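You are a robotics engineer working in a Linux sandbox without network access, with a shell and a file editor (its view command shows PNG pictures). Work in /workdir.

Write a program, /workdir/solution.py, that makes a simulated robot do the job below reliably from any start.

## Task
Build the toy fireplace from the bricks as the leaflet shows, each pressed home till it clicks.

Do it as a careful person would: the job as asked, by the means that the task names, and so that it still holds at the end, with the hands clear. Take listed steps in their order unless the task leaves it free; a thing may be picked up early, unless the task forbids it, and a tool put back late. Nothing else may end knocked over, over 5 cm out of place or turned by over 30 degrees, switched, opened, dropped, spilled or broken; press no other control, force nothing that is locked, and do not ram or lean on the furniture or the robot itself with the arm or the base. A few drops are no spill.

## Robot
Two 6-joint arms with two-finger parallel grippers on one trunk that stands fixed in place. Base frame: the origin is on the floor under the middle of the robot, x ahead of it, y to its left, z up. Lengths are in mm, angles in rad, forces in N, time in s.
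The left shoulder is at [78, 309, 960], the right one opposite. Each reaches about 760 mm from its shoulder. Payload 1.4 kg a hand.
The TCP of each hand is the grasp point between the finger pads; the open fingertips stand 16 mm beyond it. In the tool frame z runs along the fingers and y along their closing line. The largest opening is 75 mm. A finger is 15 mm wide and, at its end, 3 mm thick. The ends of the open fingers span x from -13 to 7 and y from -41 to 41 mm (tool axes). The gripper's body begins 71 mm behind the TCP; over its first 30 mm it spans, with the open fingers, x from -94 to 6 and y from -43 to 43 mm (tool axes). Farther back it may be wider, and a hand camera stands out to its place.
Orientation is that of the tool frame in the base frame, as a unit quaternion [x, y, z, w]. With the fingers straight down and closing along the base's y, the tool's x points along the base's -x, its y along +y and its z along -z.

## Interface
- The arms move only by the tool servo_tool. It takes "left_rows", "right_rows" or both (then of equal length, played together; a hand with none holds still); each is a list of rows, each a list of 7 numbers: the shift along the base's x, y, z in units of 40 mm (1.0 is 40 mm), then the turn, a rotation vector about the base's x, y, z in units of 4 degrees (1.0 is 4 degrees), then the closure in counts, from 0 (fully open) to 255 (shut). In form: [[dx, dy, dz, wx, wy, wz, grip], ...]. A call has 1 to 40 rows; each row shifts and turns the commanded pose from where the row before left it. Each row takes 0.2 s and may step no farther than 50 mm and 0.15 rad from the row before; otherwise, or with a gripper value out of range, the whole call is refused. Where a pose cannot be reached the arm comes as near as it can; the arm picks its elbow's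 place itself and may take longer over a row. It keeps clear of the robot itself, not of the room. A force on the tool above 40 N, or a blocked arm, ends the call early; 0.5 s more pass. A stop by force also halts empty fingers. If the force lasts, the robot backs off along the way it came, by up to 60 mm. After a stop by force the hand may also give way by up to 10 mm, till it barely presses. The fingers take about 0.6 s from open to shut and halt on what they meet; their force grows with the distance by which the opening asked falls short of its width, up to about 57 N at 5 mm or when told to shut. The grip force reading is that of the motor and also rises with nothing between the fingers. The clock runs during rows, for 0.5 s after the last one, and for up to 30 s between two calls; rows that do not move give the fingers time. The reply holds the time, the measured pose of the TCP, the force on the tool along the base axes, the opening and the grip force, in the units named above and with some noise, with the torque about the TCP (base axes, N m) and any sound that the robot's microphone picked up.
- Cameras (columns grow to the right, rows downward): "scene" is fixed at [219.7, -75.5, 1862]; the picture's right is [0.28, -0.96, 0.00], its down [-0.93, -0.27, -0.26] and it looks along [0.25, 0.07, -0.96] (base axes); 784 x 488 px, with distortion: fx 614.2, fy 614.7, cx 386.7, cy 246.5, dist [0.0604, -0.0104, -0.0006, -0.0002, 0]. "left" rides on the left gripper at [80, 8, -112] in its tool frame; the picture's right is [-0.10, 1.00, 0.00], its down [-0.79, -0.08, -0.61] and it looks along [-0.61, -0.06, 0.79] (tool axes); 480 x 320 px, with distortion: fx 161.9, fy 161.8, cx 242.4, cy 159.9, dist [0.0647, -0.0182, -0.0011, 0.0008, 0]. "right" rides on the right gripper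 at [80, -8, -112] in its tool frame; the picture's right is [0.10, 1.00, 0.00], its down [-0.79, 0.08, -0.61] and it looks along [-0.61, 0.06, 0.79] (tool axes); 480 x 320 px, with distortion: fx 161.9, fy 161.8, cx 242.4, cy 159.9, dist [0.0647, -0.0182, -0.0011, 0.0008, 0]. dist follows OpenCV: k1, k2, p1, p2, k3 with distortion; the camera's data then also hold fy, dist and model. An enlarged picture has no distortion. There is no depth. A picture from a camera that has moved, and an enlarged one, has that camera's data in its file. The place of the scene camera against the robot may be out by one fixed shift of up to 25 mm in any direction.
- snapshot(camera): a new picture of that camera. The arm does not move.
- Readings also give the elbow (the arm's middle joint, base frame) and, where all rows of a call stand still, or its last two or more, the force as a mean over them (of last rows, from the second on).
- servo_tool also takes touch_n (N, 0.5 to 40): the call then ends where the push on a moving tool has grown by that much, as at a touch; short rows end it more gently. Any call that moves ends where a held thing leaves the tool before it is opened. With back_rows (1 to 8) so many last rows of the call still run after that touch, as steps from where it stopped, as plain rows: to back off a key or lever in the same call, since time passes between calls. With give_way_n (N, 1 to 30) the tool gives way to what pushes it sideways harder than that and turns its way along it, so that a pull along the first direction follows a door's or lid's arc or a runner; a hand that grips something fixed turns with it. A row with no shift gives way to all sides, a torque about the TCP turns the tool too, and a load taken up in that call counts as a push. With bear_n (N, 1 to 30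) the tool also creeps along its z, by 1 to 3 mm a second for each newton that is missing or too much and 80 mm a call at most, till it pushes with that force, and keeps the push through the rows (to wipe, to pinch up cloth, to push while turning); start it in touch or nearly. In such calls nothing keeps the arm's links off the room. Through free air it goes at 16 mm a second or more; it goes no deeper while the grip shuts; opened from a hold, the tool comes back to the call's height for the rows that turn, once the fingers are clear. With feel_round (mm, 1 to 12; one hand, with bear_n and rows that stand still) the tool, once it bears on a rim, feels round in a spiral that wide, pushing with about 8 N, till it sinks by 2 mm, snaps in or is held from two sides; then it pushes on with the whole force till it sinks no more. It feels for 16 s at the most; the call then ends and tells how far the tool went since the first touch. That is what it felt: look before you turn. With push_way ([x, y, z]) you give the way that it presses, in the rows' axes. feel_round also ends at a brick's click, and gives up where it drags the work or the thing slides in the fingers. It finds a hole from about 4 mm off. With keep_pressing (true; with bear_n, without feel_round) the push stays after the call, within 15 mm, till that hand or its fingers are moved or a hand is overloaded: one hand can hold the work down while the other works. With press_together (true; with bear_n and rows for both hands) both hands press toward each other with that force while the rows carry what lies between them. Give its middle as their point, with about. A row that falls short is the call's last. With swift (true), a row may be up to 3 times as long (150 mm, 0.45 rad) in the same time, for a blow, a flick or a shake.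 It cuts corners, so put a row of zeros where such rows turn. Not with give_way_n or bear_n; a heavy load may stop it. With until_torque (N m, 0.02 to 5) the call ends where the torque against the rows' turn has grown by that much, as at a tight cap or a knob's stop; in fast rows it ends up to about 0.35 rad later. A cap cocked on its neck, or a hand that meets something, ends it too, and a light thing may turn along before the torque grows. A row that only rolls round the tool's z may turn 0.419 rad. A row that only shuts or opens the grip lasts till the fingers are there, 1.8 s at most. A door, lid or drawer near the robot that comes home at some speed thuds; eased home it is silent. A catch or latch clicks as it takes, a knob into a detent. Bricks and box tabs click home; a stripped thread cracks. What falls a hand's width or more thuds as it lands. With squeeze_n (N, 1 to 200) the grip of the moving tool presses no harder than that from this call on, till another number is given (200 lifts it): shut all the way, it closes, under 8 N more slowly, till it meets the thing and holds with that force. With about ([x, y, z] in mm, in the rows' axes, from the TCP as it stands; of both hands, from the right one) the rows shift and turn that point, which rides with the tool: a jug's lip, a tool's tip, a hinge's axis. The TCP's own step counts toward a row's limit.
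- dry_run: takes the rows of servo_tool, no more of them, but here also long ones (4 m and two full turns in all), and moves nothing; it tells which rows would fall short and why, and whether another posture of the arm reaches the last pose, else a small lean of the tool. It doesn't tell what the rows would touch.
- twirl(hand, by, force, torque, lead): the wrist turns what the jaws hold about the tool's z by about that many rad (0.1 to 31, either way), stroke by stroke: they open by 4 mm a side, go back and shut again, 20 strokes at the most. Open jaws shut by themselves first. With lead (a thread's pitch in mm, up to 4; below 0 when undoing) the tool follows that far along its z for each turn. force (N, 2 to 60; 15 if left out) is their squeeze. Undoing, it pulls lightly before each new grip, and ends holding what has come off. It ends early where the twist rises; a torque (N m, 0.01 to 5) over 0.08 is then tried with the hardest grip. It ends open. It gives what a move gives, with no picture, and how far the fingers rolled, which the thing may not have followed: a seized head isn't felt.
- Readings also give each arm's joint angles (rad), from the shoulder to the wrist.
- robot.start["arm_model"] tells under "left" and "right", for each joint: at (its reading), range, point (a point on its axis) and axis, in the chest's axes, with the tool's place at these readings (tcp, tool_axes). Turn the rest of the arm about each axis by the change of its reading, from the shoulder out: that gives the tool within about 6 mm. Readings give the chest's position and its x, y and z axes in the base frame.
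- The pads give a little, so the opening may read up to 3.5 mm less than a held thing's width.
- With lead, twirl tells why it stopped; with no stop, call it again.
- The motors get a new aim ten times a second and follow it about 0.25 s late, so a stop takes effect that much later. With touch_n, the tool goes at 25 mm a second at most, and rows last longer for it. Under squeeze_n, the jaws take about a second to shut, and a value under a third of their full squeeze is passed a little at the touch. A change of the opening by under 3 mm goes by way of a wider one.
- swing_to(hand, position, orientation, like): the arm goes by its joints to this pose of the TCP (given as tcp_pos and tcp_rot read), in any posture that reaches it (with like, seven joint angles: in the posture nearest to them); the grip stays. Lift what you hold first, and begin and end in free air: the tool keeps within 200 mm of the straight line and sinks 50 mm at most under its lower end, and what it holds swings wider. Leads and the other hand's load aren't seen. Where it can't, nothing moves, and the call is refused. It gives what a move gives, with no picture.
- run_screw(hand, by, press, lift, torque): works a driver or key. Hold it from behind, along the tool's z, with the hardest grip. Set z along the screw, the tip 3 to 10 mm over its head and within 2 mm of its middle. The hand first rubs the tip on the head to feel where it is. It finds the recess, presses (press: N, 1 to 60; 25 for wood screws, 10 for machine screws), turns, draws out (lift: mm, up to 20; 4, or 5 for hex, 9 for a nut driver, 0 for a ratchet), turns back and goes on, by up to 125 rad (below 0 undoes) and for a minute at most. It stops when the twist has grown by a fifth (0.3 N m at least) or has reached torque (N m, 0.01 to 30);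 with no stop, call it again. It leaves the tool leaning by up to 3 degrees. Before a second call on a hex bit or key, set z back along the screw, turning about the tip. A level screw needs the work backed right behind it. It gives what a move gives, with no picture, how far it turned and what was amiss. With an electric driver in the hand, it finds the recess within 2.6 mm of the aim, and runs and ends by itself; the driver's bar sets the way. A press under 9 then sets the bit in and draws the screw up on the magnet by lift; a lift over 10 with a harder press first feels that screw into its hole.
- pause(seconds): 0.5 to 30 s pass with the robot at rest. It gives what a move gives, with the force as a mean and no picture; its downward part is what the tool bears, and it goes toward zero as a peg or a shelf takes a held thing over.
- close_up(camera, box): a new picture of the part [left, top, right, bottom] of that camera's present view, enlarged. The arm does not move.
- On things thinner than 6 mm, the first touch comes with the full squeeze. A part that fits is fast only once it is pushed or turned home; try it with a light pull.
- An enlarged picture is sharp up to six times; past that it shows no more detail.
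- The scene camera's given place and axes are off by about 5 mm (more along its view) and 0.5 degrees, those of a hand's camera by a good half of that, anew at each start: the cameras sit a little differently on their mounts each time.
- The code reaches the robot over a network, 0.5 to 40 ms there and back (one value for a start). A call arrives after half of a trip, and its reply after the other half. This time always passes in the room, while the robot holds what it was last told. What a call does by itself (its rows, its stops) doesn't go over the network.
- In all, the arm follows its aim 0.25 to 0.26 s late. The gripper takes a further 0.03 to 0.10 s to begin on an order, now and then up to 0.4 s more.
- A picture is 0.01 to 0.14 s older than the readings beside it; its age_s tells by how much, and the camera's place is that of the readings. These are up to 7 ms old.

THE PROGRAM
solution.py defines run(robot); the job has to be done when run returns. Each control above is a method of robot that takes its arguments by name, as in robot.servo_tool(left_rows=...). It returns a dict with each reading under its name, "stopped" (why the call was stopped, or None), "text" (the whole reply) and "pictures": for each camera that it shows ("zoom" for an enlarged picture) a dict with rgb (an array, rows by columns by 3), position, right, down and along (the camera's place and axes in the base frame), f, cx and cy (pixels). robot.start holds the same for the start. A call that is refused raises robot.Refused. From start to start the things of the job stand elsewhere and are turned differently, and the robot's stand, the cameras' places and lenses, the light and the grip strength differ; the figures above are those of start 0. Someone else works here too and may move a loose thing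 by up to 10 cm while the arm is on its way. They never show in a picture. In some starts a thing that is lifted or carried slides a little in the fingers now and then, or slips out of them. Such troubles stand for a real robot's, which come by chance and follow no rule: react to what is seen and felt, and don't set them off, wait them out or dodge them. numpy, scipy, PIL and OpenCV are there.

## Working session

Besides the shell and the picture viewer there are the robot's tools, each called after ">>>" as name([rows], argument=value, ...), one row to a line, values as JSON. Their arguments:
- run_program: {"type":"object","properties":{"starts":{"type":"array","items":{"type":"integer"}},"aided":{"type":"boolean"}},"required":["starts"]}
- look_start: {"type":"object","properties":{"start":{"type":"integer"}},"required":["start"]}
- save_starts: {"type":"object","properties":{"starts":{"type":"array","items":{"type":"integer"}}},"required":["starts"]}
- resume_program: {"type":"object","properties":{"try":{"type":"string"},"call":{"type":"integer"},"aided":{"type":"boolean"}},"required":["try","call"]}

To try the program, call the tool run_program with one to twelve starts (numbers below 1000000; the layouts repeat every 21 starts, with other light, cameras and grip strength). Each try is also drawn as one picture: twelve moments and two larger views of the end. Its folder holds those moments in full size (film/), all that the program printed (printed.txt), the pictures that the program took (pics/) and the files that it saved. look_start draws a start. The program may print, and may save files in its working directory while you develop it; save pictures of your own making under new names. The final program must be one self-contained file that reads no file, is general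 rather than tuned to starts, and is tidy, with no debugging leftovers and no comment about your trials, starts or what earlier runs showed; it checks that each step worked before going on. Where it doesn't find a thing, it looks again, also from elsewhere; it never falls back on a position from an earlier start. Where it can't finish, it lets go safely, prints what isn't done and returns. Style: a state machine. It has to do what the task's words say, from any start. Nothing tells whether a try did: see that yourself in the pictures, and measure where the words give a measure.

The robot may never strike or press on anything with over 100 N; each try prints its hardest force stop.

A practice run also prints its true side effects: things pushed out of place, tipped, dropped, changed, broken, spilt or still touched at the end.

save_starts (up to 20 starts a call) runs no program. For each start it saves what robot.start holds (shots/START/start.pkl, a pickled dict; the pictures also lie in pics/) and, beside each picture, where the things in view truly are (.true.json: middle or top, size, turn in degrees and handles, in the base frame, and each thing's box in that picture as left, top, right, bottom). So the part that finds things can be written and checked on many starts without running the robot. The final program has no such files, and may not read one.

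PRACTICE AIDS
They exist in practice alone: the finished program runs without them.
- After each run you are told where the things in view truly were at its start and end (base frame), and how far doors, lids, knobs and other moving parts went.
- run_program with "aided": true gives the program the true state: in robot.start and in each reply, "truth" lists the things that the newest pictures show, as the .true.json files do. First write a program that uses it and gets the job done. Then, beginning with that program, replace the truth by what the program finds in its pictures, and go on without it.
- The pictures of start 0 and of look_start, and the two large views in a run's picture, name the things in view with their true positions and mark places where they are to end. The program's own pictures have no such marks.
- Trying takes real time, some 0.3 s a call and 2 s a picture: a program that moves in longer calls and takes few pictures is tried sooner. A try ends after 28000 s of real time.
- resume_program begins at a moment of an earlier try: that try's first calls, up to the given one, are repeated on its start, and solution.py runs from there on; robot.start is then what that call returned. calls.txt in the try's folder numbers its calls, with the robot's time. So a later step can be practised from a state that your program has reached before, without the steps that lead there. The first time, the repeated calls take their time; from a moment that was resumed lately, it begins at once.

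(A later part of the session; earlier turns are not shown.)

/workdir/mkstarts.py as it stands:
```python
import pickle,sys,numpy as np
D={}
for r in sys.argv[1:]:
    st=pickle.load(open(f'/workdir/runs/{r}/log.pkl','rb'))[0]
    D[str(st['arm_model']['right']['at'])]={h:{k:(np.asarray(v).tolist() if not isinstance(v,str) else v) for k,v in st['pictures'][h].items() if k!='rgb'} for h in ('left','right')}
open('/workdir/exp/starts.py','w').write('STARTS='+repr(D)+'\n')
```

```bash
cd /workdir && sed -n 1,400p src/g_builder.py
```

```text
# ---------------------------------------------------------------- the state machine

State = enum.Enum("State", "FIND_PLATE CALIBRATE SURVEY CHOOSE SEARCH RAKE DRAG PICK SET_DOWN TUMBLE CARRY "
                           "SEAT CHECK PRESS RETAKE MEND INSPECT RECOVER WITHDRAW DONE")

LOOKING = 46.0
LIGHT_PUSH = 4.0
SUNK, ASTRAY = 2.0, 2.5
PATIENCE = 14


def bell(x, width):
    return np.exp(-0.5 * (x / width) ** 2)


def plumb(touches):
    """Corrects the last gauged offset along the line of sight, where the camera judges worst.

    At each touch, the piece stood either on top of the studs or, lined up with them, lower down. A touch gives
    the camera's place, the offset seen, the greatest height of a piece that is lined up, and the odds that it is.
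    """
    eye, off = touches[-1][:2]
    distances = norm(off - eye) + np.linspace(-4, 4, 81)
    odds = -2 * np.log1p((distances - norm(off - eye)) ** 2)
    for age, (place, seen, ceiling, likely) in enumerate(touches[::-1]):
        spots = place + distances[:, None] * unit(seen - place)
        aside, height = norm(spots[:, :2]), spots[:, 2]
        on_top = bell(height - STUD_HEIGHT, np.where(height > STUD_HEIGHT, 0.8, 0.25))
        lined_up = bell(aside, 0.25) * bell(height - np.clip(height, 0, ceiling), 0.3)
        odds += 0.6 ** age * np.log(on_top + likely * lined_up + 0.04)
    return eye + distances[odds.argmax()] * unit(off - eye)


class Builder:
    """Each state is the method of the same name; it does its step, checks it, and names the next state."""

    def __init__(self, robot):
        self.sounds = []
        self.arms = [Arm(robot, side, self.sounds) for side in ("right", "left")]
        self.dice = np.random.default_rng(0)
        self.out = set(self.arms)
        self.site = self.base = self.move = None
        self.setbacks, self.plate_lost, self.finished = 0, True, False
        self.latched_before, self.mendings, self.presses = 0, collections.Counter(), collections.defaultdict(list)

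    @property
    def latched(self):
        """How many bricks hold: each clicks as it goes home and pops as it comes loose."""
        return self.sounds.count("click") - self.sounds.count("pop")

    @property
    def clicked(self):
        return self.latched > self.latched_before

    def step(self, state):
        return getattr(self, state.name.lower())()

    def run(self):
        state = State.FIND_PLATE
        while state is not State.DONE:
            try:
                state = self.step(state)
            except Exception as trouble:
                print(f"{state.name}: {trouble}")
                self.setbacks += 1
                state = State.RECOVER if self.setbacks <= PATIENCE else State.WITHDRAW

    # ------------------------------------------------------------ moving about

    def in_turn(self):
        """The arms, first the one that is at work."""
        return sorted(self.arms, key=lambda arm: arm not in self.out)

    def travel(self, arm, end):
        """Takes an arm to a pose, high enough to clear all things. The other arm makes room first."""
        for other in self.out - {arm}:
            self.park(other)
        self.out.add(arm)
        self.cruise(arm, end)

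    def load(self, arm):
        """The move, if this arm holds its piece."""
        return self.move if self.move and self.move.arm is arm and self.move.holding else None

    def park(self, arm):
        aside = shift(230, arm.outward * 450, arm.chain.shoulder[1])
        self.cruise(arm, aside @ turn(z=0.6 * arm.outward) @ FINGERS_DOWN)
        self.out.discard(arm)

    def cruise(self, arm, end):
        if self.site is None:
            return arm.follow(arm.swing(end, min(arm.tool[2, 3], end[2, 3])))
        load = self.load(arm)
        points, level, options = self.site.obstacles(load and load.piece), self.site.table.level, []

        def berth(tool):
            gap = clearance(tool, (arm.width, arm.opening), points, level)
            if not load:
                return gap
            hull = load.piece.shape.hull.moved(tool @ load.held)
            return min(gap, hull.gap(points).min(), hull.corners[:, 2].min() - level)

        wanted = min(berth(arm.tool) - 1, berth(end) - 1, 15)
        for height in level + np.array([65, 90, 120, 150, 180, 220, 270]):
            way = arm.swing(end, height)
            options.append((min(map(berth, way)), way))
            if options[-1][0] >= wanted:
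                break
        return arm.follow(max(options, key=lambda option: option[0])[1])

    def lookouts(self, arm):
        for out, side, rise, tilt in ((420, -160, 90, 24), (420, 160, 90, 24), (230, 160, 75, 8), (230, -160, 75, 8)):
            x, y = arm.chain.foot + (out, side * arm.outward)
            roll = self.dice.uniform(-0.4, 0.4) if self.setbacks > 4.5 else 0
            yield shift(x, y, arm.chain.shoulder[1] + rise) @ turn(y=-tilt * DEG) @ turn(z=roll) @ FINGERS_DOWN

    def vantage(self, arm, place, roll=0.0, heights=(100, 200)):
        """A pose from which the arm's camera sees the place past the fingers; None if it reaches none."""
        facing = turn(z=np.arctan2(*(place[:2] - arm.chain.foot)[::-1]))
        points = self.site.obstacles() if self.site else np.zeros((0, 3))
        for lean, tilt, across, height in self.dice.uniform((-0.2, -0.1, -0.5, heights[0]),
                                                            (0.2, 0.6, 0.5, heights[1]), (600, 4)):
            tool = facing @ turn(x=lean, y=-tilt) @ turn(z=roll) @ FINGERS_DOWN
            camera = tool @ arm.mount
            ray = camera[:3, :3] @ (across, -0.45, 1)
            tool[:3, 3] = place - camera[:3, 3] + ray * (height + camera[2, 3]) / ray[2]
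            if (250 < tool[0, 3] < max(place[0] + 30, 350) and norm(ray[:2]) < -1.1 * ray[2] and arm.room(tool) > 0.1
                    and clearance(tool, (WIDEST,), points, place[2]) > 18):
                return tool
        return None

    def stand_over(self, place, heights):
        """Brings a camera, the nearer one if it can, to where it sees the place well."""
        for arm in sorted(self.arms, key=lambda arm: norm(place[:2] - arm.chain.foot) - 80 * (arm in self.out)):
            tool = self.vantage(arm, place, self.dice.uniform(-0.8, 0.8), heights)
            if tool is not None:
                self.travel(arm, tool)
                return arm
        return None

    def let_go(self, rise):
        """Opens the fingers and lifts the hand. Where studs stop the fingertips, they ease off and slip out first."""
        move, arm = self.move, self.move.arm
        for slack in (1.3, 1.7, 0.9, 1.3, 2.1, 0.6):
            arm.grip(move.release, free=False)
            move.holding = False
            if arm.width > move.release - 2:
                return arm.lift(rise)
            arm.grip(arm.width - slack, free=False)
            arm.lift(4)
        raise Trouble("the fingers do not open")

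    # ------------------------------------------------------------ looking

    def screens(self, arm):
        load = self.load(arm)
        return arm.screens() + ([load.piece.shape.hull.moved(inv(arm.eye) @ load.held)] if load else [])

    def spot_plate(self, arm):
        """The base plate's pose, wherever the arm's camera now sees it; else None."""
        picture = arm.enlarge(np.r_[0, 0, arm.view.size])
        stats = cv2.connectedComponentsWithStats(green_mask(picture.rgb))[2][1:]
        for x, y, w, h, area in stats[np.argsort(-stats[:, cv2.CC_STAT_AREA])[:2]]:
            if area > 100 and self.site:
                place = on_level(picture, arm.camera, (x + w / 2, y + h / 2), self.site.table.level)
                near = arm.look_at(place, 1.7 * BASE.radius)
                base = find_model(near, arm.camera, self.screens(arm), parts_of(self.site.built), place)
                if base is not None:
                    return levelled(base)
            elif area > 300:
                near = arm.look(picture.rays(list(itertools.product((x - 8, x + w + 8), (y - 8, y + h + 8)))))
                seen = find_base(near, arm.camera, arm.screens())
                if seen is not None:
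                    return levelled(arm.camera @ seen)
        return None

    def known(self, arm):
        """The hand's parts and all known things, in the frame of its camera."""
        return arm.screens() + [shape.hull.moved(inv(arm.camera) @ place) for shape, place in self.site.things()]

    def scan(self, arm):
        """Looks over the table from where the arm is: strikes off bricks that are gone and enters new ones."""
        site, camera, (w, h) = self.site, arm.camera, arm.view.size
        pictures = [arm.enlarge((left, 0, left + 0.53 * w, 0.53 * h)) for left in (0, 0.47 * w)]
        patches = site.table.add(pictures, camera, arm.screens(), arm.table_colour, site.things())
        site.loose = [piece for piece in site.loose if not site.table.lacks(piece, camera)]
        for middle, radius in patches:
            if arm.sees(middle, radius) and radius < 90:
                picture = arm.look_at(middle, radius + 32)
                for piece in identify(picture, camera, self.known(arm), arm.table_colour, middle, radius + 25):
                    site.enter(piece)
            site.doubt(middle)
        for kind in site.missing() if site.table.inset.any() else ():
            self.seek_fallen(arm, pictures, kind)

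    def seek_fallen(self, arm, pictures, kind):
        """Looks closely at what is not explained or has a missing brick's colour: it may lie there any way up."""
        site, camera, places = self.site, arm.camera, []
        alike = [shape.hull.moved(inv(camera) @ place) for shape, place in site.things()[1:]
                 if place[2, 3] < site.table.level + 3 or norm(shape.colour - kind.colour) < 0.8]
        suspects = site.table.suspects(kind, pictures, camera, arm.screens() + alike, arm.table_colour)
        for spots, most in ((site.doubts[::-1], 2), (suspects, 3 + int(self.setbacks / 3))):
            places += [place for place in (site.first_hit(camera[:3, 3], spot) for spot in spots)
                       if arm.sees(place, kind.radius) and all(norm(place - other) > 6 for other in places)][:most]
        kinds, finds = [other for other in site.missing() if (other.colour == kind.colour).all()], []
        for place in places:
            if kind in kinds and all(quality < 0.84 for quality, _ in finds):
                picture = arm.look_at(place, 1.4 * max(other.radius for other in kinds) + 25)
                find = recognise(picture, camera, self.known(arm), arm.table_colour, kinds, place, site.table.level)
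                finds += [find] if find else []
        if finds:
            site.enter(max(finds, key=lambda find: find[0])[1])

    def look_at_model(self, arm):
        """Corrects the base plate's pose from a picture of all of it."""
        parts, view = parts_of(self.site.built), inv(arm.camera)
        picture = arm.look(carry(view @ self.base, skin_of(parts) * (1.2, 1.3, 1)))
        fit = fit_model(picture, parts, view @ self.base, self.screens(arm), 13, turns=3, count=3)
        self.plate_lost = fit.quality < 0.62
        if self.plate_lost:
            raise Trouble("the base plate is not where it was")
        self.note_base(arm.camera @ fit.T)
        return fit

    def note_base(self, base):
        self.base, self.site.plate.place = base, levelled(base, self.site.table.level)

    def sight(self, span):
        """Takes a close look at the piece of the move, which lies loose, and corrects its pose."""
        move, arm, shape = self.move, self.move.arm, self.move.piece.shape
        if shape is BASE:
            fit = self.look_at_model(arm)
        else:
            picture, view = arm.look_at(carry(move.start, shape.middle), shape.radius + span + 5), inv(arm.camera)
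            walls = [kind.hull.moved(view @ place) for kind, place in self.site.model()[1:]]
            spread, normal = (5, 5, 2 + span / 3, 0.01, 0.01, 0.1), UP
            if move.piece.fallen:
                spread, normal = LOOSE / 2, inv(view @ move.start)[:3, 3]
            fit = fit_parts(picture, alone(shape), view @ move.start, arm.screens() + walls, span, spread,
                            (7, 6, 5, 4) if span > 5 else (5, 4), np.arange(-2, 3) * min(span / shape.radius / 4, 0.15),
                            axes_across(normal), count=2)
            if len(fit.outline) < 40:
                return None
            if fit.quality < 0.64 and span < 20:
                return self.sight(20)
            if fit.quality < (0.64 if move.piece.fallen else 0.52):
                self.site.lose(move.piece)
                raise Trouble(f"the {shape.name} is not where it was")
        move.piece.place = move.start = arm.camera @ fit.T if move.piece.fallen else levelled(arm.camera @ fit.T)

    def gauge(self, span=3.0, again=True):
        """Measures the piece under the hand against its goal; gives its offset (base plate's axes)."""
        move, arm, parts = self.move, self.move.arm, parts_of(self.site.built)
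        shape, seen = move.piece.shape, inv(arm.eye) @ move.held
        ring = COMPASS * (shape.radius + 14 + span)
        foot = carry(inv(arm.camera) @ self.base, move.target[:3, 3] * (1, 1, 0) + ring)
        picture = arm.look(np.vstack([carry(seen, shape.middle + ring), foot]))
        model = fit_model(picture, parts, inv(arm.camera) @ self.base, arm.screens() + [shape.hull.moved(seen)],
                          span, turns=1, count=2)
        if model.quality < 0.7 and again:
            self.look_at_model(arm)
            return self.gauge(again=False)
        walls = [solid.moved(model.T @ place) for kind, place in parts for solid in kind.solids
                 if place[2, 3] + kind.height > move.target[2, 3] + 1]
        if move.holding:
            piece = self.fit_in_hand(picture, walls)
        else:
            piece = best_of(fit_parts(picture, alone(shape), seen, arm.screens() + walls, reach, spread, count=2)
                            for reach, spread in ((0, STEADY), (5, 4 * STEADY)))
        if len(piece.outline) < 40:
            piece.T, piece.quality = seen, 1
        if min(piece.quality, model.quality) < 0.55:
            raise Trouble(f"the {shape.name} is not seen at its place")
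        self.note_base(arm.camera @ model.T)
        move.held = arm.eye @ piece.T
        return (inv(model.T) @ piece.T - move.target)[:3, 3]

    def grip_fits(self):
        return abs(self.move.arm.width + 1.2 - self.move.grasp.width) < 3

    def check_grip(self):
        if not self.grip_fits():
            raise Trouble(f"an opening of {self.move.arm.width:.0f} mm does not fit the {self.move.piece.shape.name}")

    def fit_in_hand(self, picture, walls=()):
        """Fits the held piece. If it is not plainly where it was, it has slid or turned between the pads."""
        move, arm = self.move, self.move.arm
        seek = functools.partial(fit_parts, picture, alone(move.piece.shape), inv(arm.eye) @ move.held,
                                 arm.screens() + list(walls))
        fit = seek(0, STEADY)
        for enough, span, turns, count in ((0.8, 5, (0,), 2), (0.7, 14, np.arange(-6, 7) * 5 * DEG, 4)):
            if fit.quality < enough:
                slid = seek(span, 4 * STEADY, turns=turns, axes=axes_across(move.held[1]), count=count)
                fit = slid if slid.quality > fit.quality + 0.08 * (fit.quality > 0.62) else fit
        return fit

    def look_in_hand(self):
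        """Measures how the piece sits in the fingers. Tells if it was made out."""
        move, arm, shape = self.move, self.move.arm, self.move.piece.shape
        self.check_grip()
        fit = self.fit_in_hand(arm.look_at(carry(arm.tool @ move.held, shape.middle), shape.radius + 12))
        made_out = fit.quality > 0.56
        if made_out:
            move.held = arm.eye @ fit.T
        return made_out

    # ------------------------------------------------------------ handling

    def reach_for_piece(self):
        """Brings the open hand down to its grasp of the move's piece, looking at it on the way."""
        move, arm = self.move, self.move.arm
        arm.opening = move.opening
        self.travel(arm, backed_off(move.start @ move.grasp.tool, HOVER))
        self.sight(9)
        tip = carry(move.start @ move.grasp.tool, UP * TIP)
        above = carry(move.start, move.piece.shape.hull.corners)[:, 2].max() + 4 - tip[2]
        leeway = np.array([1.6, min(1.6, (move.opening - move.grasp.width) / 3), 1 + move.piece.shape.height / 40])
        for rise, slack in ((above, (1.5, 1.2, 3)), (0, 1)):
            for attempt in range(5):
                arm.follow([backed_off(move.start @ move.grasp.tool, rise)], pace=8)
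                self.sight(3)
                miss = (inv(backed_off(move.start @ move.grasp.tool, rise)) @ arm.tool)[:3, 3]
                if (np.abs(miss) < leeway * slack * (1 + attempt / 5)).all():
                    break
        move.held = inv(arm.tool) @ move.start
        if norm(miss) > 4:
            raise Trouble(f"the fingers do not get down beside the {move.piece.shape.name}")

    def take_hold(self):
        """Shuts the fingers, which brings the piece to the middle between them."""
        move, arm = self.move, self.move.arm
        arm.grip(0, free=False)
        self.check_grip()
        move.held = shift(y=-carry(move.held, move.piece.shape.middle)[1]) @ move.held
        move.holding = True

    def lift_off(self):
        """Lifts the piece off the studs. If the model comes along, it is set down again."""
        move, stand = self.move, self.move.arm.tool
        for _ in range(2):
            move.arm.lift(5)
            move.placed = self.gauge()[2] < STUD_HEIGHT + 0.5
            if not move.placed:
                return
        move.arm.follow([stand], pace=6, free=False)
        raise Trouble(f"the {move.piece.shape.name} clings to the studs")

    def over_goal(self, offset):
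        """The hand's pose that brings the piece to its goal, but for an offset (base plate's axes)."""
        return self.base @ shift(*offset) @ self.move.target @ inv(self.move.held)

    def line_up(self, offset, tolerance):
        for attempt in range(3):
            self.move.arm.follow([self.over_goal(offset)], pace=6)
            miss = self.gauge() - offset
            if miss[2] > (3.5 if attempt else 6):
                raise Trouble(f"something is under the {self.move.piece.shape.name}")
            if norm(miss[:2]) < tolerance and miss[2] < 3.5:
                break

    def bear(self, offsets, forces, yaws=0.0, points=0.0):
        """Puts forces on the piece, one after the other; each at an offset from its goal, a yaw, and a point on it."""
        move, arm, reads, each = self.move, self.move.arm, [], np.zeros_like(forces)
        for offset, force, yaw, point in zip(each + offsets, forces, each[:, 0] + yaws, each + points):
            stand = arm.reading_for(self.over_goal(offset) @ move.held @ turn(z=yaw) @ inv(move.held))
            reads.append(arm.leaning(stand, self.base[:3, :3] @ force, carry(move.held, point)))
        arm.play(reads, rest=2, free=False)

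    def feel(self, touches, pushed=False):
        """Gauges a piece that stands on the model, which may have slid along with it.

        A round brick has one socket: once that is over its stud, no push fails to make it click.
        """
        move, arm = self.move, self.move.arm
        adrift = (arm.tool @ move.held - self.base @ move.target)[:2, 3]
        self.base = shift(*adrift / 2) @ self.base
        seen = self.gauge(min(8, 3 + norm(adrift) / 2))
        if not move.holding:
            return seen
        eye = (inv(self.base) @ arm.camera)[:3, 3] - carry(move.target, move.piece.shape.middle)
        if pushed:
            touches[-1] = eye, seen, SUNK, 12 * (move.piece.shape.sockets > 1)
        else:
            touches.append((eye, seen, LEAD_IN, 12))
        off = plumb(touches)
        move.held = pose((inv(arm.tool) @ self.base)[:3, :3] @ (off - seen)) @ move.held
        return off

    def nudge(self, aside, pushed):
        """Wriggles the piece sideways, so that it drops onto the studs. After a push the arm first unloads."""
        shares = np.array([0, 0, 0.3, 0.6, 0.8, 1, 1, 1, 1, 0.5, 0])
        loads = np.r_[[0.0 if pushed else 1.0] * 2, np.ones(9)]
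        yaws = np.r_[0, 0, 0.5, -1, 1, -1, 1, -1, 0.9, -0.7, 0.2] * (0.5 / self.move.piece.shape.radius + 0.4 * DEG)
        self.bear(UP * STUD_HEIGHT, LIGHT_PUSH * (np.outer(shares, aside) - np.outer(loads, UP)), yaws)

    def push_home(self, rocking):
        most = min(12 + 3 * self.move.piece.shape.sockets, 29)
        ramp = np.linspace(LIGHT_PUSH, most, 6)
```

```bash
cd /workdir && sed -n 400,771p src/g_builder.py
```

```text
        ramp = np.linspace(LIGHT_PUSH, most, 6)
        circle = np.arange(14.0 if rocking else 2)
        forces = np.r_[ramp, 0 * circle + most, ramp[-2::-2]]
        points = np.zeros((len(forces), 3))
        points[6:-3, :2] = rocking * np.c_[np.cos(circle), np.sin(circle)] * np.minimum(3 + circle, 10)[:, None]
        self.bear(0 * UP, -forces[:, None] * UP, points=points)

    def work_in(self, press):
        """Works the piece, which hangs just over its place, onto its studs. Tells if it went on."""
        move = self.move
        off = (inv(self.base) @ move.arm.tool @ move.held - move.target)[:3, 3]
        stand = UP * STUD_HEIGHT if move.holding else np.r_[off[:2], min(off[2], STUD_HEIGHT)]
        self.bear(stand + np.outer((0.5, -1, -1, -0.5, 0), UP), np.outer((0, 0, 0, -0.5, -1), LIGHT_PUSH * UP))
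        touches, bias, pushed = [], np.zeros(3), False
        off = self.feel(touches)
        for leeway in (0.55, 0.55, 0.9, 1.2, ASTRAY):
            if off[2] > SUNK and (pushed or off[2] > LEAD_IN + 0.4 or norm(off[:2]) > 0.5):
                self.nudge(bias - 0.32 * unit(off * (1, 1, 0)), pushed)
                bias -= 0.09 * np.clip(off * (2, 2, 0), -1, 1)
                off = self.feel(touches)
            pushed = norm(off[:2]) < max(leeway, 1.2 * (off[2] < LEAD_IN + 0.4), ASTRAY * (off[2] < SUNK))
            for rocking in (False, True) if pushed and press else ():
                if not self.clicked and (off[2] < SUNK or not rocking):
                    self.push_home(rocking)
                    off = 0 * UP if self.clicked else self.feel(touches, pushed=True)
            stays = move.piece.shape.sockets > 1 and off[2] < (SUNK if press else STUD_HEIGHT + 0.5)
            went_on = self.clicked or (pushed and stays and norm(off[:2]) < 1.5)
            if went_on or norm(off[:2]) > 6 or not SUNK < off[2] < STUD_HEIGHT + 1.5:
                break
        self.bear(off, np.zeros((1, 3)))
        return went_on

    # ------------------------------------------------------------ choosing the next state

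    def tick_off(self):
        self.site.loose.remove(self.move.piece)
        self.site.built.append(self.move.goal)
        self.site.lost.clear()
        self.setbacks = 0
        for arm in self.arms:
            arm.missed.clear()
        return State.CHOOSE

    def remedy(self):
        """What to do about a piece that was let go in its place but is not known to be home."""
        move = self.move
        if move.chances:
            move.chances -= 1
            return State.RETAKE if move.chances == 3 and not self.clicked else State.PRESS
        if self.clicked or move.flush:
            return self.tick_off()
        move.piece.place = self.base @ move.target
        self.site.lose(move.piece)
        return State.CHOOSE

    def put_back(self):
        move, place = self.move, self.site.resting_place(self.move)
        move.goal, move.target = None, move.start if place is None else place
        return State.TUMBLE if move.piece.fallen else State.SET_DOWN

    def resume(self):
        """Where to go on after a setback."""
        move = self.move
        if move and move.holding:
            if move.goal and move.piece.failures % 3 and move.arm.room(self.over_goal(UP * HOVER)) > 0:
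                return State.CARRY
            return self.put_back()
        return self.remedy() if move and move.placed else State.CHOOSE

    # ------------------------------------------------------------ the states

    def find_plate(self):
        for arm in self.in_turn():
            arm.opening = 0 if self.load(arm) else LOOKING
            for tool in self.lookouts(arm):
                self.travel(arm, tool)
                base = self.spot_plate(arm)
                if base is not None and self.site:
                    self.note_base(base)
                    self.plate_lost = False
                    return self.resume()
                if base is not None:
                    self.base = base
                    return State.CALIBRATE
        raise Trouble("the base plate is nowhere to be seen")

    def calibrate(self):
        """Learns the errors of each arm's readings by looking at the base plate from several sides."""
        sights = []
        for arm in self.in_turn():
            arm.opening, eyes, colours = LOOKING, [], []
            for roll in np.linspace(-1.5, 1.5, 6):
                tool = self.vantage(arm, self.base[:3, 3], roll)
                if tool is None:
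                    continue
                self.travel(arm, tool)
                picture = arm.look_at(self.base[:3, 3], 135)
                seen = find_base(picture, arm.camera, arm.screens())
                if seen is not None:
                    sights.append((arm, arm.read, nearest_twin(seen, inv(arm.camera) @ self.base, BASE.period)))
                    colours.append(colour_round(picture, seen))
                if len(eyes) < 3:
                    eye = find_fingers(arm.look(carry(inv(arm.mount), [(6, 0, 8)])), arm.mount, arm.width)
                    eyes += [] if eye is None else [to_twist(inv(arm.mount) @ eye)]
            if not eyes or len(colours) < 3:
                raise Trouble(f"the {arm.side} camera saw too little to be calibrated")
            arm.eye, arm.table_colour = arm.mount @ from_twist(np.median(eyes, 0)), np.median(colours, 0)
        self.base, misfits = fit_errors(sights, self.base)
        if np.sum(misfits > 6) > 1:
            raise Trouble("the sights of the base plate do not agree")
        self.site, self.plate_lost = Site(self.arms, self.base), False
        return State.SURVEY

    def survey(self):
        for arm in self.in_turn():
            for tool in self.lookouts(arm):
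                self.travel(arm, tool)
                self.scan(arm)
        self.site.table.outline(self.site.plate.place)
        return State.CHOOSE

    def search(self):
        """Takes a closer look where something was lost or not made out; if nothing is left, at the whole table."""
        site = self.site
        for piece in [piece for piece in site.loose if site.spare(piece.shape) > 0]:
            site.lose(piece)
        for place in site.leads():
            arm = site.missing() and self.stand_over(place, (130, 190))
            if arm:
                site.doubts = [doubt for doubt in site.doubts if doubt is not place]
                self.scan(arm)
        if not site.missing():
            return State.CHOOSE
        self.setbacks += 4
        if self.setbacks > PATIENCE:
            raise Trouble("not found: " + ", ".join(kind.name for kind in site.missing()))
        return State.SURVEY

    def choose(self):
        site, self.move, self.latched_before = self.site, None, self.latched
        if self.latched >= len(site.built):
            self.mendings.clear()
        elif any(self.mendings[goal] < 2 for goal in site.topmost()):
            return State.MEND
        if len(site.built) == len(GOALS):
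            return State.INSPECT
        if site.missing():
            return State.SEARCH
        self.move = site.next_move()
        self.base = site.plate.place
        self.setbacks += 0.25
        if self.move is None or self.setbacks > PATIENCE:
            raise Trouble("no way is found to go on")
        return State.DRAG if self.move.piece is site.plate else State.PICK if self.move.grasp.width else State.RAKE

    def pick(self):
        self.reach_for_piece()
        self.take_hold()
        self.move.arm.lift(HOVER)
        self.check_grip()
        return State.CARRY if self.move.goal else State.TUMBLE if self.move.piece.fallen else State.SET_DOWN

    def set_down(self):
        move, arm = self.move, self.move.arm
        self.travel(arm, shift(z=HOVER) @ move.target @ inv(move.held))
        self.look_in_hand()
        arm.follow([shift(z=-0.5) @ move.target @ inv(move.held)], pace=8, free=False)
        move.piece.place = move.start = move.target
        self.let_go(HOVER)
        self.sight(6)
        return State.CHOOSE

    def tumble(self):
        """Sets a fallen brick down turned toward upright. It tips the rest of the way, and is then looked for anew."""
        move, arm = self.move, self.move.arm
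        tool = move.target @ move.grasp.tool
        self.travel(arm, shift(z=HOVER) @ tool)
        self.look_in_hand()
        corners = np.vstack([carry(move.held, move.piece.shape.hull.corners), hand_corners(move.release)])
        arm.follow([shift(z=self.site.table.level + 1 - lowest(tool, corners)) @ tool], pace=8, free=False)
        move.piece.place = arm.tool @ move.held
        self.site.lose(move.piece)
        self.let_go(HOVER)
        return State.CHOOSE

    def drag(self):
        """Slides the base plate by two of its studs."""
        move, arm = self.move, self.move.arm
        self.reach_for_piece()
        stand = levelled(move.start, move.start[2, 3] + (move.grasp.tool - inv(move.held))[2, 3])
        way = [between(stand, levelled(move.target, stand[2, 3]), t) @ inv(move.held) for t in np.linspace(0, 1, 34)]
        arm.stroke(way[:1])
        arm.grip(move.grasp.width - 3.5, free=False)
        arm.stroke(way)
        self.note_base(levelled(arm.tool @ move.held))
        self.let_go(HOVER)
        self.look_at_model(arm)
        return State.CHOOSE

    def rake(self):
        """Draws a piece that is too far off to be grasped nearer with the closed fingertips."""
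        move, arm = self.move, self.move.arm
        pull = (move.target - move.start)[:3, 3]
        arm.opening = 0
        self.travel(arm, shift(z=20) @ move.start @ move.grasp.tool)
        self.sight(9)
        arm.follow([shift(z=5) @ move.start @ move.grasp.tool], pace=8)
        self.sight(3)
        stands = [shift(*pull * t) @ move.start @ move.grasp.tool for t in np.linspace(0, 1, int(norm(pull) / 4))]
        arm.stroke(stands[:1] * 3 + stands)
        move.piece.place = move.start = shift(*pull) @ move.start
        arm.follow([shift(z=HOVER) @ stands[-1]], pace=15)
        self.sight(12)
        return State.CHOOSE

    def carry(self):
        """Brings the piece to just over its place."""
        move, arm, built = self.move, self.move.arm, frozenset(self.site.built)
        sidestep = berth_of(move.goal, built)[0]
        self.travel(arm, self.over_goal(sidestep + UP * headroom(move.goal, built)))
        self.latched_before = self.latched
        if not self.look_in_hand() or not fits_in(move, built):
            move.goal = None
            raise Trouble(f"the {move.piece.shape.name} does not sit right in the fingers")
        self.look_at_model(arm)
        above = self.over_goal(sidestep + UP * headroom(move.goal, built))
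        if norm((above - arm.tool)[:2, 3]) > 1.5:
            arm.follow([above], pace=6)
        self.line_up(sidestep + UP * (STUD_HEIGHT + 6), 3)
        return State.SEAT

    def seat(self):
        """Works the piece onto its studs. It is pressed home in the hand where the fingers have room for that."""
        move, built = self.move, frozenset(self.site.built)
        for _ in range(4):
            self.line_up(berth_of(move.goal, built)[0] / 4 + UP * (STUD_HEIGHT + 2.5), 1.4)
            move.placed = True
            if self.work_in(press=move.piece.shape is not HEARTH):
                self.let_go(headroom(move.goal, built) + 10)
                return State.CHECK
            self.lift_off()
            if not fits_in(move, built):
                break
        move.goal = None
        raise Trouble(f"the {move.piece.shape.name} does not go onto its studs")

    def check(self):
        """Looks at the piece with the hand off it: it has to lie flush in its place and to have clicked."""
        move = self.move
        move.held = inv(move.arm.tool) @ self.base @ shift(z=0 if self.clicked else 2) @ move.target
        off = self.gauge(5)
        move.cocked, move.flush = (inv(self.base) @ move.arm.tool @ move.held)[2, :2], norm(off) < ASTRAY
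        if norm(off) < 6 if self.clicked else move.flush and move.chances < 5:
            return self.tick_off()
        return self.remedy()

    def press(self):
        """Pushes a piece that stands in its place home with the fingertips on its studs."""
        move = self.move
        move.arm, grasp = self.site.pressing(move, self.presses[move.goal])
        self.presses[move.goal].append(grasp)
        arm, rise = move.arm, headroom(move.goal, self.site.built)
        arm.opening, place = grasp.width, self.base @ shift(z=2) @ move.target
        self.travel(arm, shift(z=rise) @ place @ grasp.tool)
        for height in (7, 2, 2):
            move.held = inv(arm.tool) @ place
            self.gauge(5)
            place = levelled(arm.tool @ move.held)
            if norm((shift(z=height) @ place @ grasp.tool - arm.tool)[:3, 3]) > 1.6:
                arm.follow([shift(z=height) @ place @ grasp.tool], pace=6)
        move.held = inv(shift(z=-2) @ arm.tool) @ place
        self.work_in(press=True)
        arm.lift(rise)
        return State.CHECK

    def retake(self):
        """Takes a piece that does not go home off its place, to set it anew."""
        move, built = self.move, self.site.built
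        arm = move.arm = move.carrier
        tool, points = shift(z=LEAD_IN) @ move.target @ move.grasp.tool, skin_of(parts_of(built))
        wider = [move.release + extra for extra in (15, 10, 5)]
        arm.opening = first_of(width for width in wider if clearance(tool, (width,), points, 0) > 2) or move.release
        self.travel(arm, self.base @ shift(z=headroom(move.goal, built) + move.piece.shape.height) @ tool)
        for rise in (move.piece.shape.height + 2, 0):
            self.look_at_model(arm)
            arm.follow([self.base @ shift(z=rise) @ tool], pace=8)
        move.held = inv(move.grasp.tool)
        self.take_hold()
        self.lift_off()
        arm.lift(headroom(move.goal, built))
        return State.CARRY

    def mend(self):
        """A brick has popped loose: the topmost bricks are pressed again, one by one, till it clicks."""
        site = self.site
        goal = min(reversed(site.topmost()), key=self.mendings.__getitem__)
        piece = Piece(goal.shape, site.plate.place @ goal.place)
        self.mendings[goal] += 1
        site.built.remove(goal)
        site.loose.append(piece)
        self.move = Move(self.in_turn()[0], piece, None, piece.place, 0, goal.place, 0, goal)
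        self.move.placed, self.move.flush, self.move.chances = True, True, 0
        return State.PRESS

    def inspect(self):
        """Looks till each brick that shows has been seen in its place. All must still hold with the hands away."""
        if self.latched < len(GOALS):
            return State.WITHDRAW
        seen, amiss = set(), set()
        for look in range(5):
            arm = self.stand_over(self.base[:3, 3] + UP * SHELF / 2, (90, 160))
            if arm is None:
                raise Trouble("no camera gets to see the model")
            fit = self.look_at_model(arm)
            for index, goal in enumerate(self.site.built, 1):
                support = fit.support[fit.outline.owner == index]
                if len(support) > 30:
                    (seen if support.mean() > 0.45 else amiss).add(goal)
            if look and not amiss - seen:
                self.park(arm)
                self.finished = self.latched >= len(GOALS)
                return State.WITHDRAW if self.finished else State.CHOOSE
        print("Not seen in place: " + ", ".join(goal.shape.name for goal in amiss - seen))
        return State.WITHDRAW

    def recover(self):
        """Gets the hand clear after a step that failed."""
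        move = self.move
        if move:
            arm = move.arm
            move.piece.failures += 1
            arm.missed.append(arm.tool)
            arm.grip(arm.opening, free=False)
            if move.holding and arm.width < 5:
                move.holding, move.piece.place, move.chances = False, arm.tool @ move.held, 1
                move.placed = bool(move.goal) and norm((move.piece.place - self.base @ move.target)[:2, 3]) < 10
                if not move.placed:
                    self.site.lose(move.piece)
            elif move.holding and not move.placed and not self.grip_fits():
                move.goal, move.grasp = None, freehand(move.grasp.tool, arm.width)
                move.release = np.clip(arm.width + 9, move.release, WIDEST)
            elif not move.holding and move.placed:
                move.chances //= 2
            elif not move.holding and arm.width < 5:
                self.site.lose(move.piece)
            if move.placed if move.holding else abs(arm.width - arm.opening) > 1.5:
                self.let_go(HOVER)
            else:
                arm.lift(HOVER, 1.5 * intrusion(arm.tool))
        return State.FIND_PLATE if self.plate_lost else self.resume()

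    def withdraw(self):
        """Puts down what is held, takes the hands out of the way, and tells what is not done."""
        move, steps = self.move, [functools.partial(self.park, arm) for arm in self.out]
        if move:
            steps.insert(0, functools.partial(self.let_go, HOVER))
        if move and move.holding and not move.placed:
            steps.insert(0, lambda: self.step(self.put_back()))
        for step in steps:
            try:
                step()
            except Exception as trouble:
                print(f"WITHDRAW: {trouble}")
        built = self.site.built if self.site else []
        left = [goal.shape.name for goal in GOALS if goal not in built]
        left += ["the click of a brick that is in place"] * (len(built) - self.latched)
        print("The fireplace is built." if self.finished else "Not done: " + (", ".join(left) or "the last check"))
        return State.DONE


def run(robot):
    Builder(robot).run()
```

```bash
cd /workdir && cat exp/dbg.py && cat exp/cfg.py && cat dev.py && ls -t tmp/*.py | head -20 && cat mkrestore.py
```

```text
import traceback,builtins
LOG=open('log.txt','w'); CFG=dict(limit=19,calls=1600)
def say(*a): builtins.print(*a,file=LOG,flush=True)
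import sys
def print(*a):
    say('!!',*a)
    if sys.exc_info()[0] not in (None,Trouble): say('!! EXC',traceback.format_exc()[-1200:])
def f1(v,n=1): return '['+' '.join('%.*f'%(n,x) for x in np.ravel(v))+']'
FITS=[]
_fit_parts=fit_parts
def fit_parts(*a,**k):
    f=_fit_parts(*a,**k); FITS.append(f); return f
def hook(cls,name,after,always=False):
    old=getattr(cls,name)
    def new(self,*a,**k):
        r=None
        try:
            r=old(self,*a,**k); return r
        finally:
            try: after(self,r,*a,**k)
            except Stop: raise
            except Exception: say('hook',traceback.format_exc())
    setattr(cls,name,new)
class Stop(BaseException): pass
def N(): return len(REC.log)
def shot(tag,n):
    if not FITS: return ''
    fs=[f for f in FITS[-n:] if f.outline.picture is FITS[-1].outline.picture]; del FITS[:]
    draw(fs,'%04d_%s'%(N(),tag),1.5); return f1([f.quality for f in fs],2)
def a_state(name):
    def f(b,r):
        m=b.move; del FITS[:]
        say('%d %s -> %s'%(N(),name.upper(),r and r.name))
        if name=='choose' and m: say('=====',len(b.site.built),m.piece.shape.name,m.arm.side,'spin',m.grasp.spin,'tilt',m.grasp.tilt,f1(carry(m.grasp.tool,UP*TIP)),f1(tw(m.start)[[0,1,5]],0),'GOAL' if m.goal else f1(tw(m.target)[[0,1,5]],0))
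        if name=='choose' and m and m.piece.fallen: say('   fallen: w %.0f tool %.0f>%.0f piece %.0f>%.0f'%(m.grasp.width,180-lean_of(m.start@m.grasp.tool)/DEG,180-lean_of(m.target@m.grasp.tool)/DEG,lean_of(m.start)/DEG,lean_of(m.target)/DEG))
        if name=='calibrate': say('  base',f1(tw(b.base)))
        if name in('survey','search') and b.site: say('  loose',len(b.site.loose),'missing',[k.name for k in b.site.missing()],'doubts',[f1(d[:2],0) for d in b.site.doubts])
        if name=='choose' and b.site: SNAP.append((N(),snapshot(b)))
        if name=='check' and r is State.CHOOSE and b.site and len(b.site.built)>=CFG['limit'] and CFG['limit']<19: raise Stop
        if N()>CFG['calls'] or b.setbacks>CFG.get('setbacks',99): raise Stop
    return f
SNAP=[]
def snapshot(b):
    s=b.site
    return dict(arms={a.side:(a.errors,a.eye,a.table_colour,a.opening) for a in b.arms},top=np.packbits(s.table.top),level=s.table.level,plate=s.plate.place,built=[GOALS.index(g) for g in s.built],loose=[(KINDS.index(p.shape),p.place) for p in s.loose])
for s_ in State:
    if s_.name!='DONE': hook(Builder,s_.name.lower(),a_state(s_.name.lower()))
hook(Builder,'sight',lambda b,r,*a,**k: say('   ',N(),'sight',shot('sight',1),f1(tw(inv(b.move.start)@b.move.arm.tool@inv(b.move.grasp.tool))),'z %.1f'%(b.move.start[2,3]-b.site.table.level)))
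hook(Builder,'gauge',lambda b,r,*a,**k: say('   ',N(),'gauge',shot('gauge',3),r is not None and f1(r,2),f1(tw(inv(b.base)@b.move.arm.tool@b.move.held@inv(b.move.target))[3:]),f1(tw(b.base)[[0,1,2]]),'%.1f'%(yaw_of(b.base)/DEG),*(['H',f1(tw(b.move.grasp.tool@b.move.held))] if b.move.holding else [])))
hook(Builder,'look_at_model',lambda b,r,*a,**k: say('   ',N(),'model',shot('model',1),f1(tw(b.base)[:3]),'%.1f'%(yaw_of(b.base)/DEG)))
hook(Builder,'nudge',lambda b,r,off,p: say('   ',N(),'nudge',f1(off,2),'%.1f'%norm(off)))
hook(Builder,'push_home',lambda b,r,k: say('   ',N(),'rock' if k else 'push',b.latched,['click'] if b.clicked else []))
hook(Builder,'look_in_hand',lambda b,r,*a,**k: say('   ',N(),'hand',shot('hand',1) if FITS else '',f1(tw(b.move.grasp.tool@b.move.held)),'w',b.move.arm.width))
def a_play(a,r,*x,**k):
    e=[l for l in extra(REC.log[-1][2]['text']) if not l.startswith('stops so far')]
    if e and e!=['heard: click']: say('    play',N(),a.side,e)
hook(Arm,'play',a_play)
_identify=identify
def identify(p,cam,sc,col,place,*a,**k):
    r=_identify(p,cam,sc,col,place,*a,**k); say('    ',N(),'id',f1(place[:2],0),*[(x.shape.name,f1(tw(x.place)[[0,1,2,5]])) for x in r]); IDS.append((N(),cam,[(s.corners,s.planes) for s in sc],col,place)); return r
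IDS=[]
def run(robot):
    global REC
    REC=Rec(robot)
    if 'right' not in robot.start['pictures']:
        REC.start=dict(robot.start,pictures={h:dict(p,rgb=np.zeros((320,480,3),np.uint8)) for h,p in STARTS[str(robot.start['arm_model']['right']['at'])].items()})
    b=Builder(REC); t=time.time()
    try: CFG.get('main',Builder.run)(b)
    except Stop: pass
    except Exception: builtins.print(traceback.format_exc()[-900:])
    finally:
        REC.save(); pickle.dump((SNAP,IDS),open('snap.pkl','wb'))
        builtins.print('built',b.site and len(b.site.built),'latched',b.latched,'finished',b.finished,'calls',N(),'real %.0f'%(time.time()-t))

_find_any=find_any_way_up; ANY=[]
def find_any_way_up(*a):
    f=_find_any(*a); ANY.append(f); del FITS[:]; return f
_recognise=recognise
def recognise(p,cam,sc,col,kinds,place,level):
    del ANY[:]; R=_recognise(p,cam,sc,col,kinds,place,level); r=R and R[1]; draw([best_of(ANY)],'%04d_any'%N(),2)
    say('    ',N(),'any',[k.name for k in kinds],f1(place,0),f1([f.quality for f in ANY],2),'h %.1f'%(lowest(cam@best_of(ANY).T,kinds[0].hull.corners)-level),*([r.shape.name,f1(r.middle),'lean %.0f'%(lean_of(r.place)/DEG),r.fallen] if r else [])); return R
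CFG['limit']=19; CFG['calls']=1600
import sys; sys.path.insert(0,'/workdir')
from lib import *
import lib
import pickle,time,types,json,glob,os
exec(open('/workdir/exp/rec.py').read())
def load(run):
    st,L=pickle.load(open(f'/workdir/runs/{run}/log.pkl','rb'))
    fs=sorted([f for f in glob.glob(f'/workdir/runs/{run}/pics/*.png') if not os.path.basename(f).startswith('000')],key=lambda f:int(os.path.basename(f).split('_')[0]))
    i=0
    for n,k,r in L:
        for c,p in (r.get('pictures') or {}).items():
            p['file']=fs[i] if i<len(fs) else None; i+=1
    if i!=len(fs): print('pictures',i,'files',len(fs))
    return st,L
def getpic(r):
    p=list(r['pictures'].values())[0]
    return Picture(dict(p,rgb=cv2.imread(p['file'])[:,:,::-1]))
def survey(run):
    st,L=load(run); o=pickle.load(open(f'/workdir/runs/{run}/out.pkl','rb'))
    A={h:Arm(types.SimpleNamespace(start=st),h,[]) for h in ('left','right')}
    for h,a in A.items(): a.errors,a.eye=o['arms'][h]; a.width=46
    V=[]
    for d in o['pics']:
        p=getpic(L[d['call']][2]); a=A[d['side']]; V.append((d,p,a.camera_at(p.read@inv(a.mount)),a.screens()))
    return A,o['B'],V,st
def ids(run):
    st,L=load(run); S,I=pickle.load(open(f'/workdir/runs/{run}/snap.pkl','rb'))
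    return {n:(getpic(L[n-1][2]),cam,[Solid(*s) for s in sc],col,place) for n,cam,sc,col,place in I}
def sheet(ims,cols,name='a'):
    ims=list(ims)
    while len(ims)%cols: ims.append(ims[0]*0)
    cv2.imwrite(f'/workdir/tmp/{name}.png',np.vstack([np.hstack(ims[i:i+cols]) for i in range(0,len(ims),cols)]))
def label(im,t): im=np.ascontiguousarray(im); cv2.putText(im,t,(3,14),0,.5,(0,255,255),1); return im
def drops(run):
    st,L=load(run); S,D,T,off=pickle.load(open(f'/workdir/runs/{run}/drop.pkl','rb'))
    for d in D: d['pic']=getpic(L[d['n']-1][2]); d['screens']=[Solid(*s) for s in d['screens']]
    return S,D,T,off,st
@functools.lru_cache(None)
def snaps(run):
    return pickle.load(open(f'/workdir/runs/{run}/log.pkl','rb'))[0],pickle.load(open(f'/workdir/runs/{run}/snap.pkl','rb'))[0]
def site_of(st,S):
    A=[Arm(types.SimpleNamespace(start=st),h,[]) for h in ('right','left')]
    for a in A: a.errors,a.eye,a.table_colour,a.opening=S['arms'][a.side]
    s=Site(A,S['plate']); s.table=Table(S['level']); s.table.top=np.unpackbits(S['top']).reshape(s.table.top.shape); s.table.outline(S['plate'])
    s.built=[GOALS[k] for k in S['built']]; s.loose=[Piece(KINDS[k],p,lean_of(p)>.01 or p[2,3]>S['level']+5) for k,p in S['loose']]
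    return s
tmp/e2.py
tmp/s71.py
tmp/tips.py
tmp/r71.py
tmp/v67.py
tmp/e1.py
tmp/unused.py
tmp/q2.py
tmp/qs.py
tmp/q1.py
tmp/y1.py
tmp/crop.py
tmp/e4.py
tmp/e3.py
tmp/g2.py
tmp/h4.py
tmp/h3.py
tmp/h2.py
tmp/h1.py
tmp/g1.py
# mkrestore.py run:call:mode ... ; mode done = current goal counts as built with one click short; mode held = piece in hand on its studs
from dev import *
import base64,zlib,re
D={}
for a in sys.argv[1:]:
    run,call,mode=a.split(':'); st,SN=snaps(run); n,S=[x for x in SN if x[0]<=int(call)][-1]; S=dict(S,mode=mode)
    for line in open(f'/workdir/runs/{run}/log.txt'):
        m=re.match(r'\s*(\d+) ',line)
        if m and int(m[1])>int(call): break
        h=re.match(r'===== (\d+) (.*) (left|right) spin (\S+) tilt (\S+) \[(.*?)\] \[(.*?)\]',line)
        if h: S['head']=h[2],h[3],int(h[4]),int(h[5]),np.array(h[6].split(),float),np.array(h[7].split(),float)
        g=re.search(r'F \S+ \[(.*?)\] (\S+)',line)
        hh=re.search(r' hand \[.*?\] \[(.*?)\]',line)
        if hh: S['H']=np.array(hh[1].split(),float)[:3]
        if g: v=np.array(g[1].split(),float); S['plate']=shift(v[0],v[1],S['level'])@turn(z=float(g[2])*DEG)
    D[str(st['arm_model']['right']['at'])]=S
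os.system('cd /workdir; ./py mkstarts.py '+' '.join(a.split(':')[0] for a in sys.argv[1:]))
open('/workdir/exp/restore.py','w').write('import base64,zlib\nSTATES=pickle.loads(zlib.decompress(base64.b64decode(%r)))\n'%base64.b64encode(zlib.compress(pickle.dumps(D)))+'''
def main(b):
    S=STATES[str(REC.start['arm_model']['right']['at'])]
    for a in b.arms: a.errors,a.eye,a.table_colour,a.opening=S['arms'][a.side]; a.opening=a.width
    s=b.site=Site(b.arms,S['plate']); s.table.top=np.unpackbits(S['top']).reshape(s.table.top.shape); s.table.outline(S['plate'])
    s.built=[GOALS[k] for k in S['built']]; s.loose=[Piece(KINDS[k],p) for k,p in S['loose']]
    b.base,b.plate_lost=S['plate'],False; b.sounds+=['click']*len(s.built); b.latched_before=b.latched
    name,side,spin,tilt,tip,at=S['head']; arm=[a for a in b.arms if a.side==side][0]; b.out={arm}
    piece=min(s.loose,key=lambda p:norm(p.middle[:2]-at[:2])); sh=piece.shape
    goal=min([g for g in GOALS if g.shape is sh and g not in s.built],key=lambda g:norm((b.base@g.place-arm.tool)[:2,3])+g.place[2,3])
    grasp=min([g for g in grasps_of(sh) if (g.spin,g.tilt)==(spin,tilt)],key=lambda g:norm(carry(g.tool,UP*TIP)-tip))
    target=nearest_twin(goal.place,inv(b.base)@arm.tool@inv(grasp.tool),sh.period)
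    m=b.move=Move(arm,piece,grasp,piece.place,50,target,grasp.width+9,goal); m.placed=True; m.held=inv(grasp.tool)
    def first():
        b.find_plate=lambda: Builder.find_plate(b)
        if S['mode']=='held': arm.opening=0; m.holding=True; b.let_go(60); return State.CHECK
        if S['mode']=='slip': arm.opening=0; m.holding=True; m.placed=False; return State.RECOVER
        if S['mode']=='carry': arm.opening=0; m.holding=True; m.placed=False; m.held=m.held@shift(*S.get('H',(0,0,0))); return State.CARRY
        if S['mode']=='choose': return State.CHOOSE
        if S['mode']=='check': return State.CHECK
        if S['mode']=='stuck': m.placed=False; return State.RECOVER
        if S['mode']=='retake': m.chances=3; return State.RETAKE
        return b.tick_off()
    b.find_plate=first; n=len(s.built)+1
    def choose():
        if b.latched>=n: raise Stop
        return Builder.choose(b)
    b.choose=choose; CFG['calls']=330
    b.run()
CFG['main']=main
''')
```

```bash
cd /workdir && grep -h -i "recog" runs/0{25,26,30,34,36}_*/log.txt 2>/dev/null | grep -v None | head -60; ls runs | tail -40
```

```text
030_start47
031_start46
032_start47
033_start37
034_start41
034_start43
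034_start44
034_start45
034_start48
034_start49
034_start50
034_start51
034_start52
034_start53
034_start54
034_start55
035_start56
035_start57
035_start58
035_start59
035_start60
035_start61
035_start62
035_start63
035_start64
035_start65
035_start66
035_start67
036_start68
036_start69
036_start70
036_start71
036_start72
036_start73
036_start74
036_start75
036_start76
036_start77
036_start78
036_start79
```

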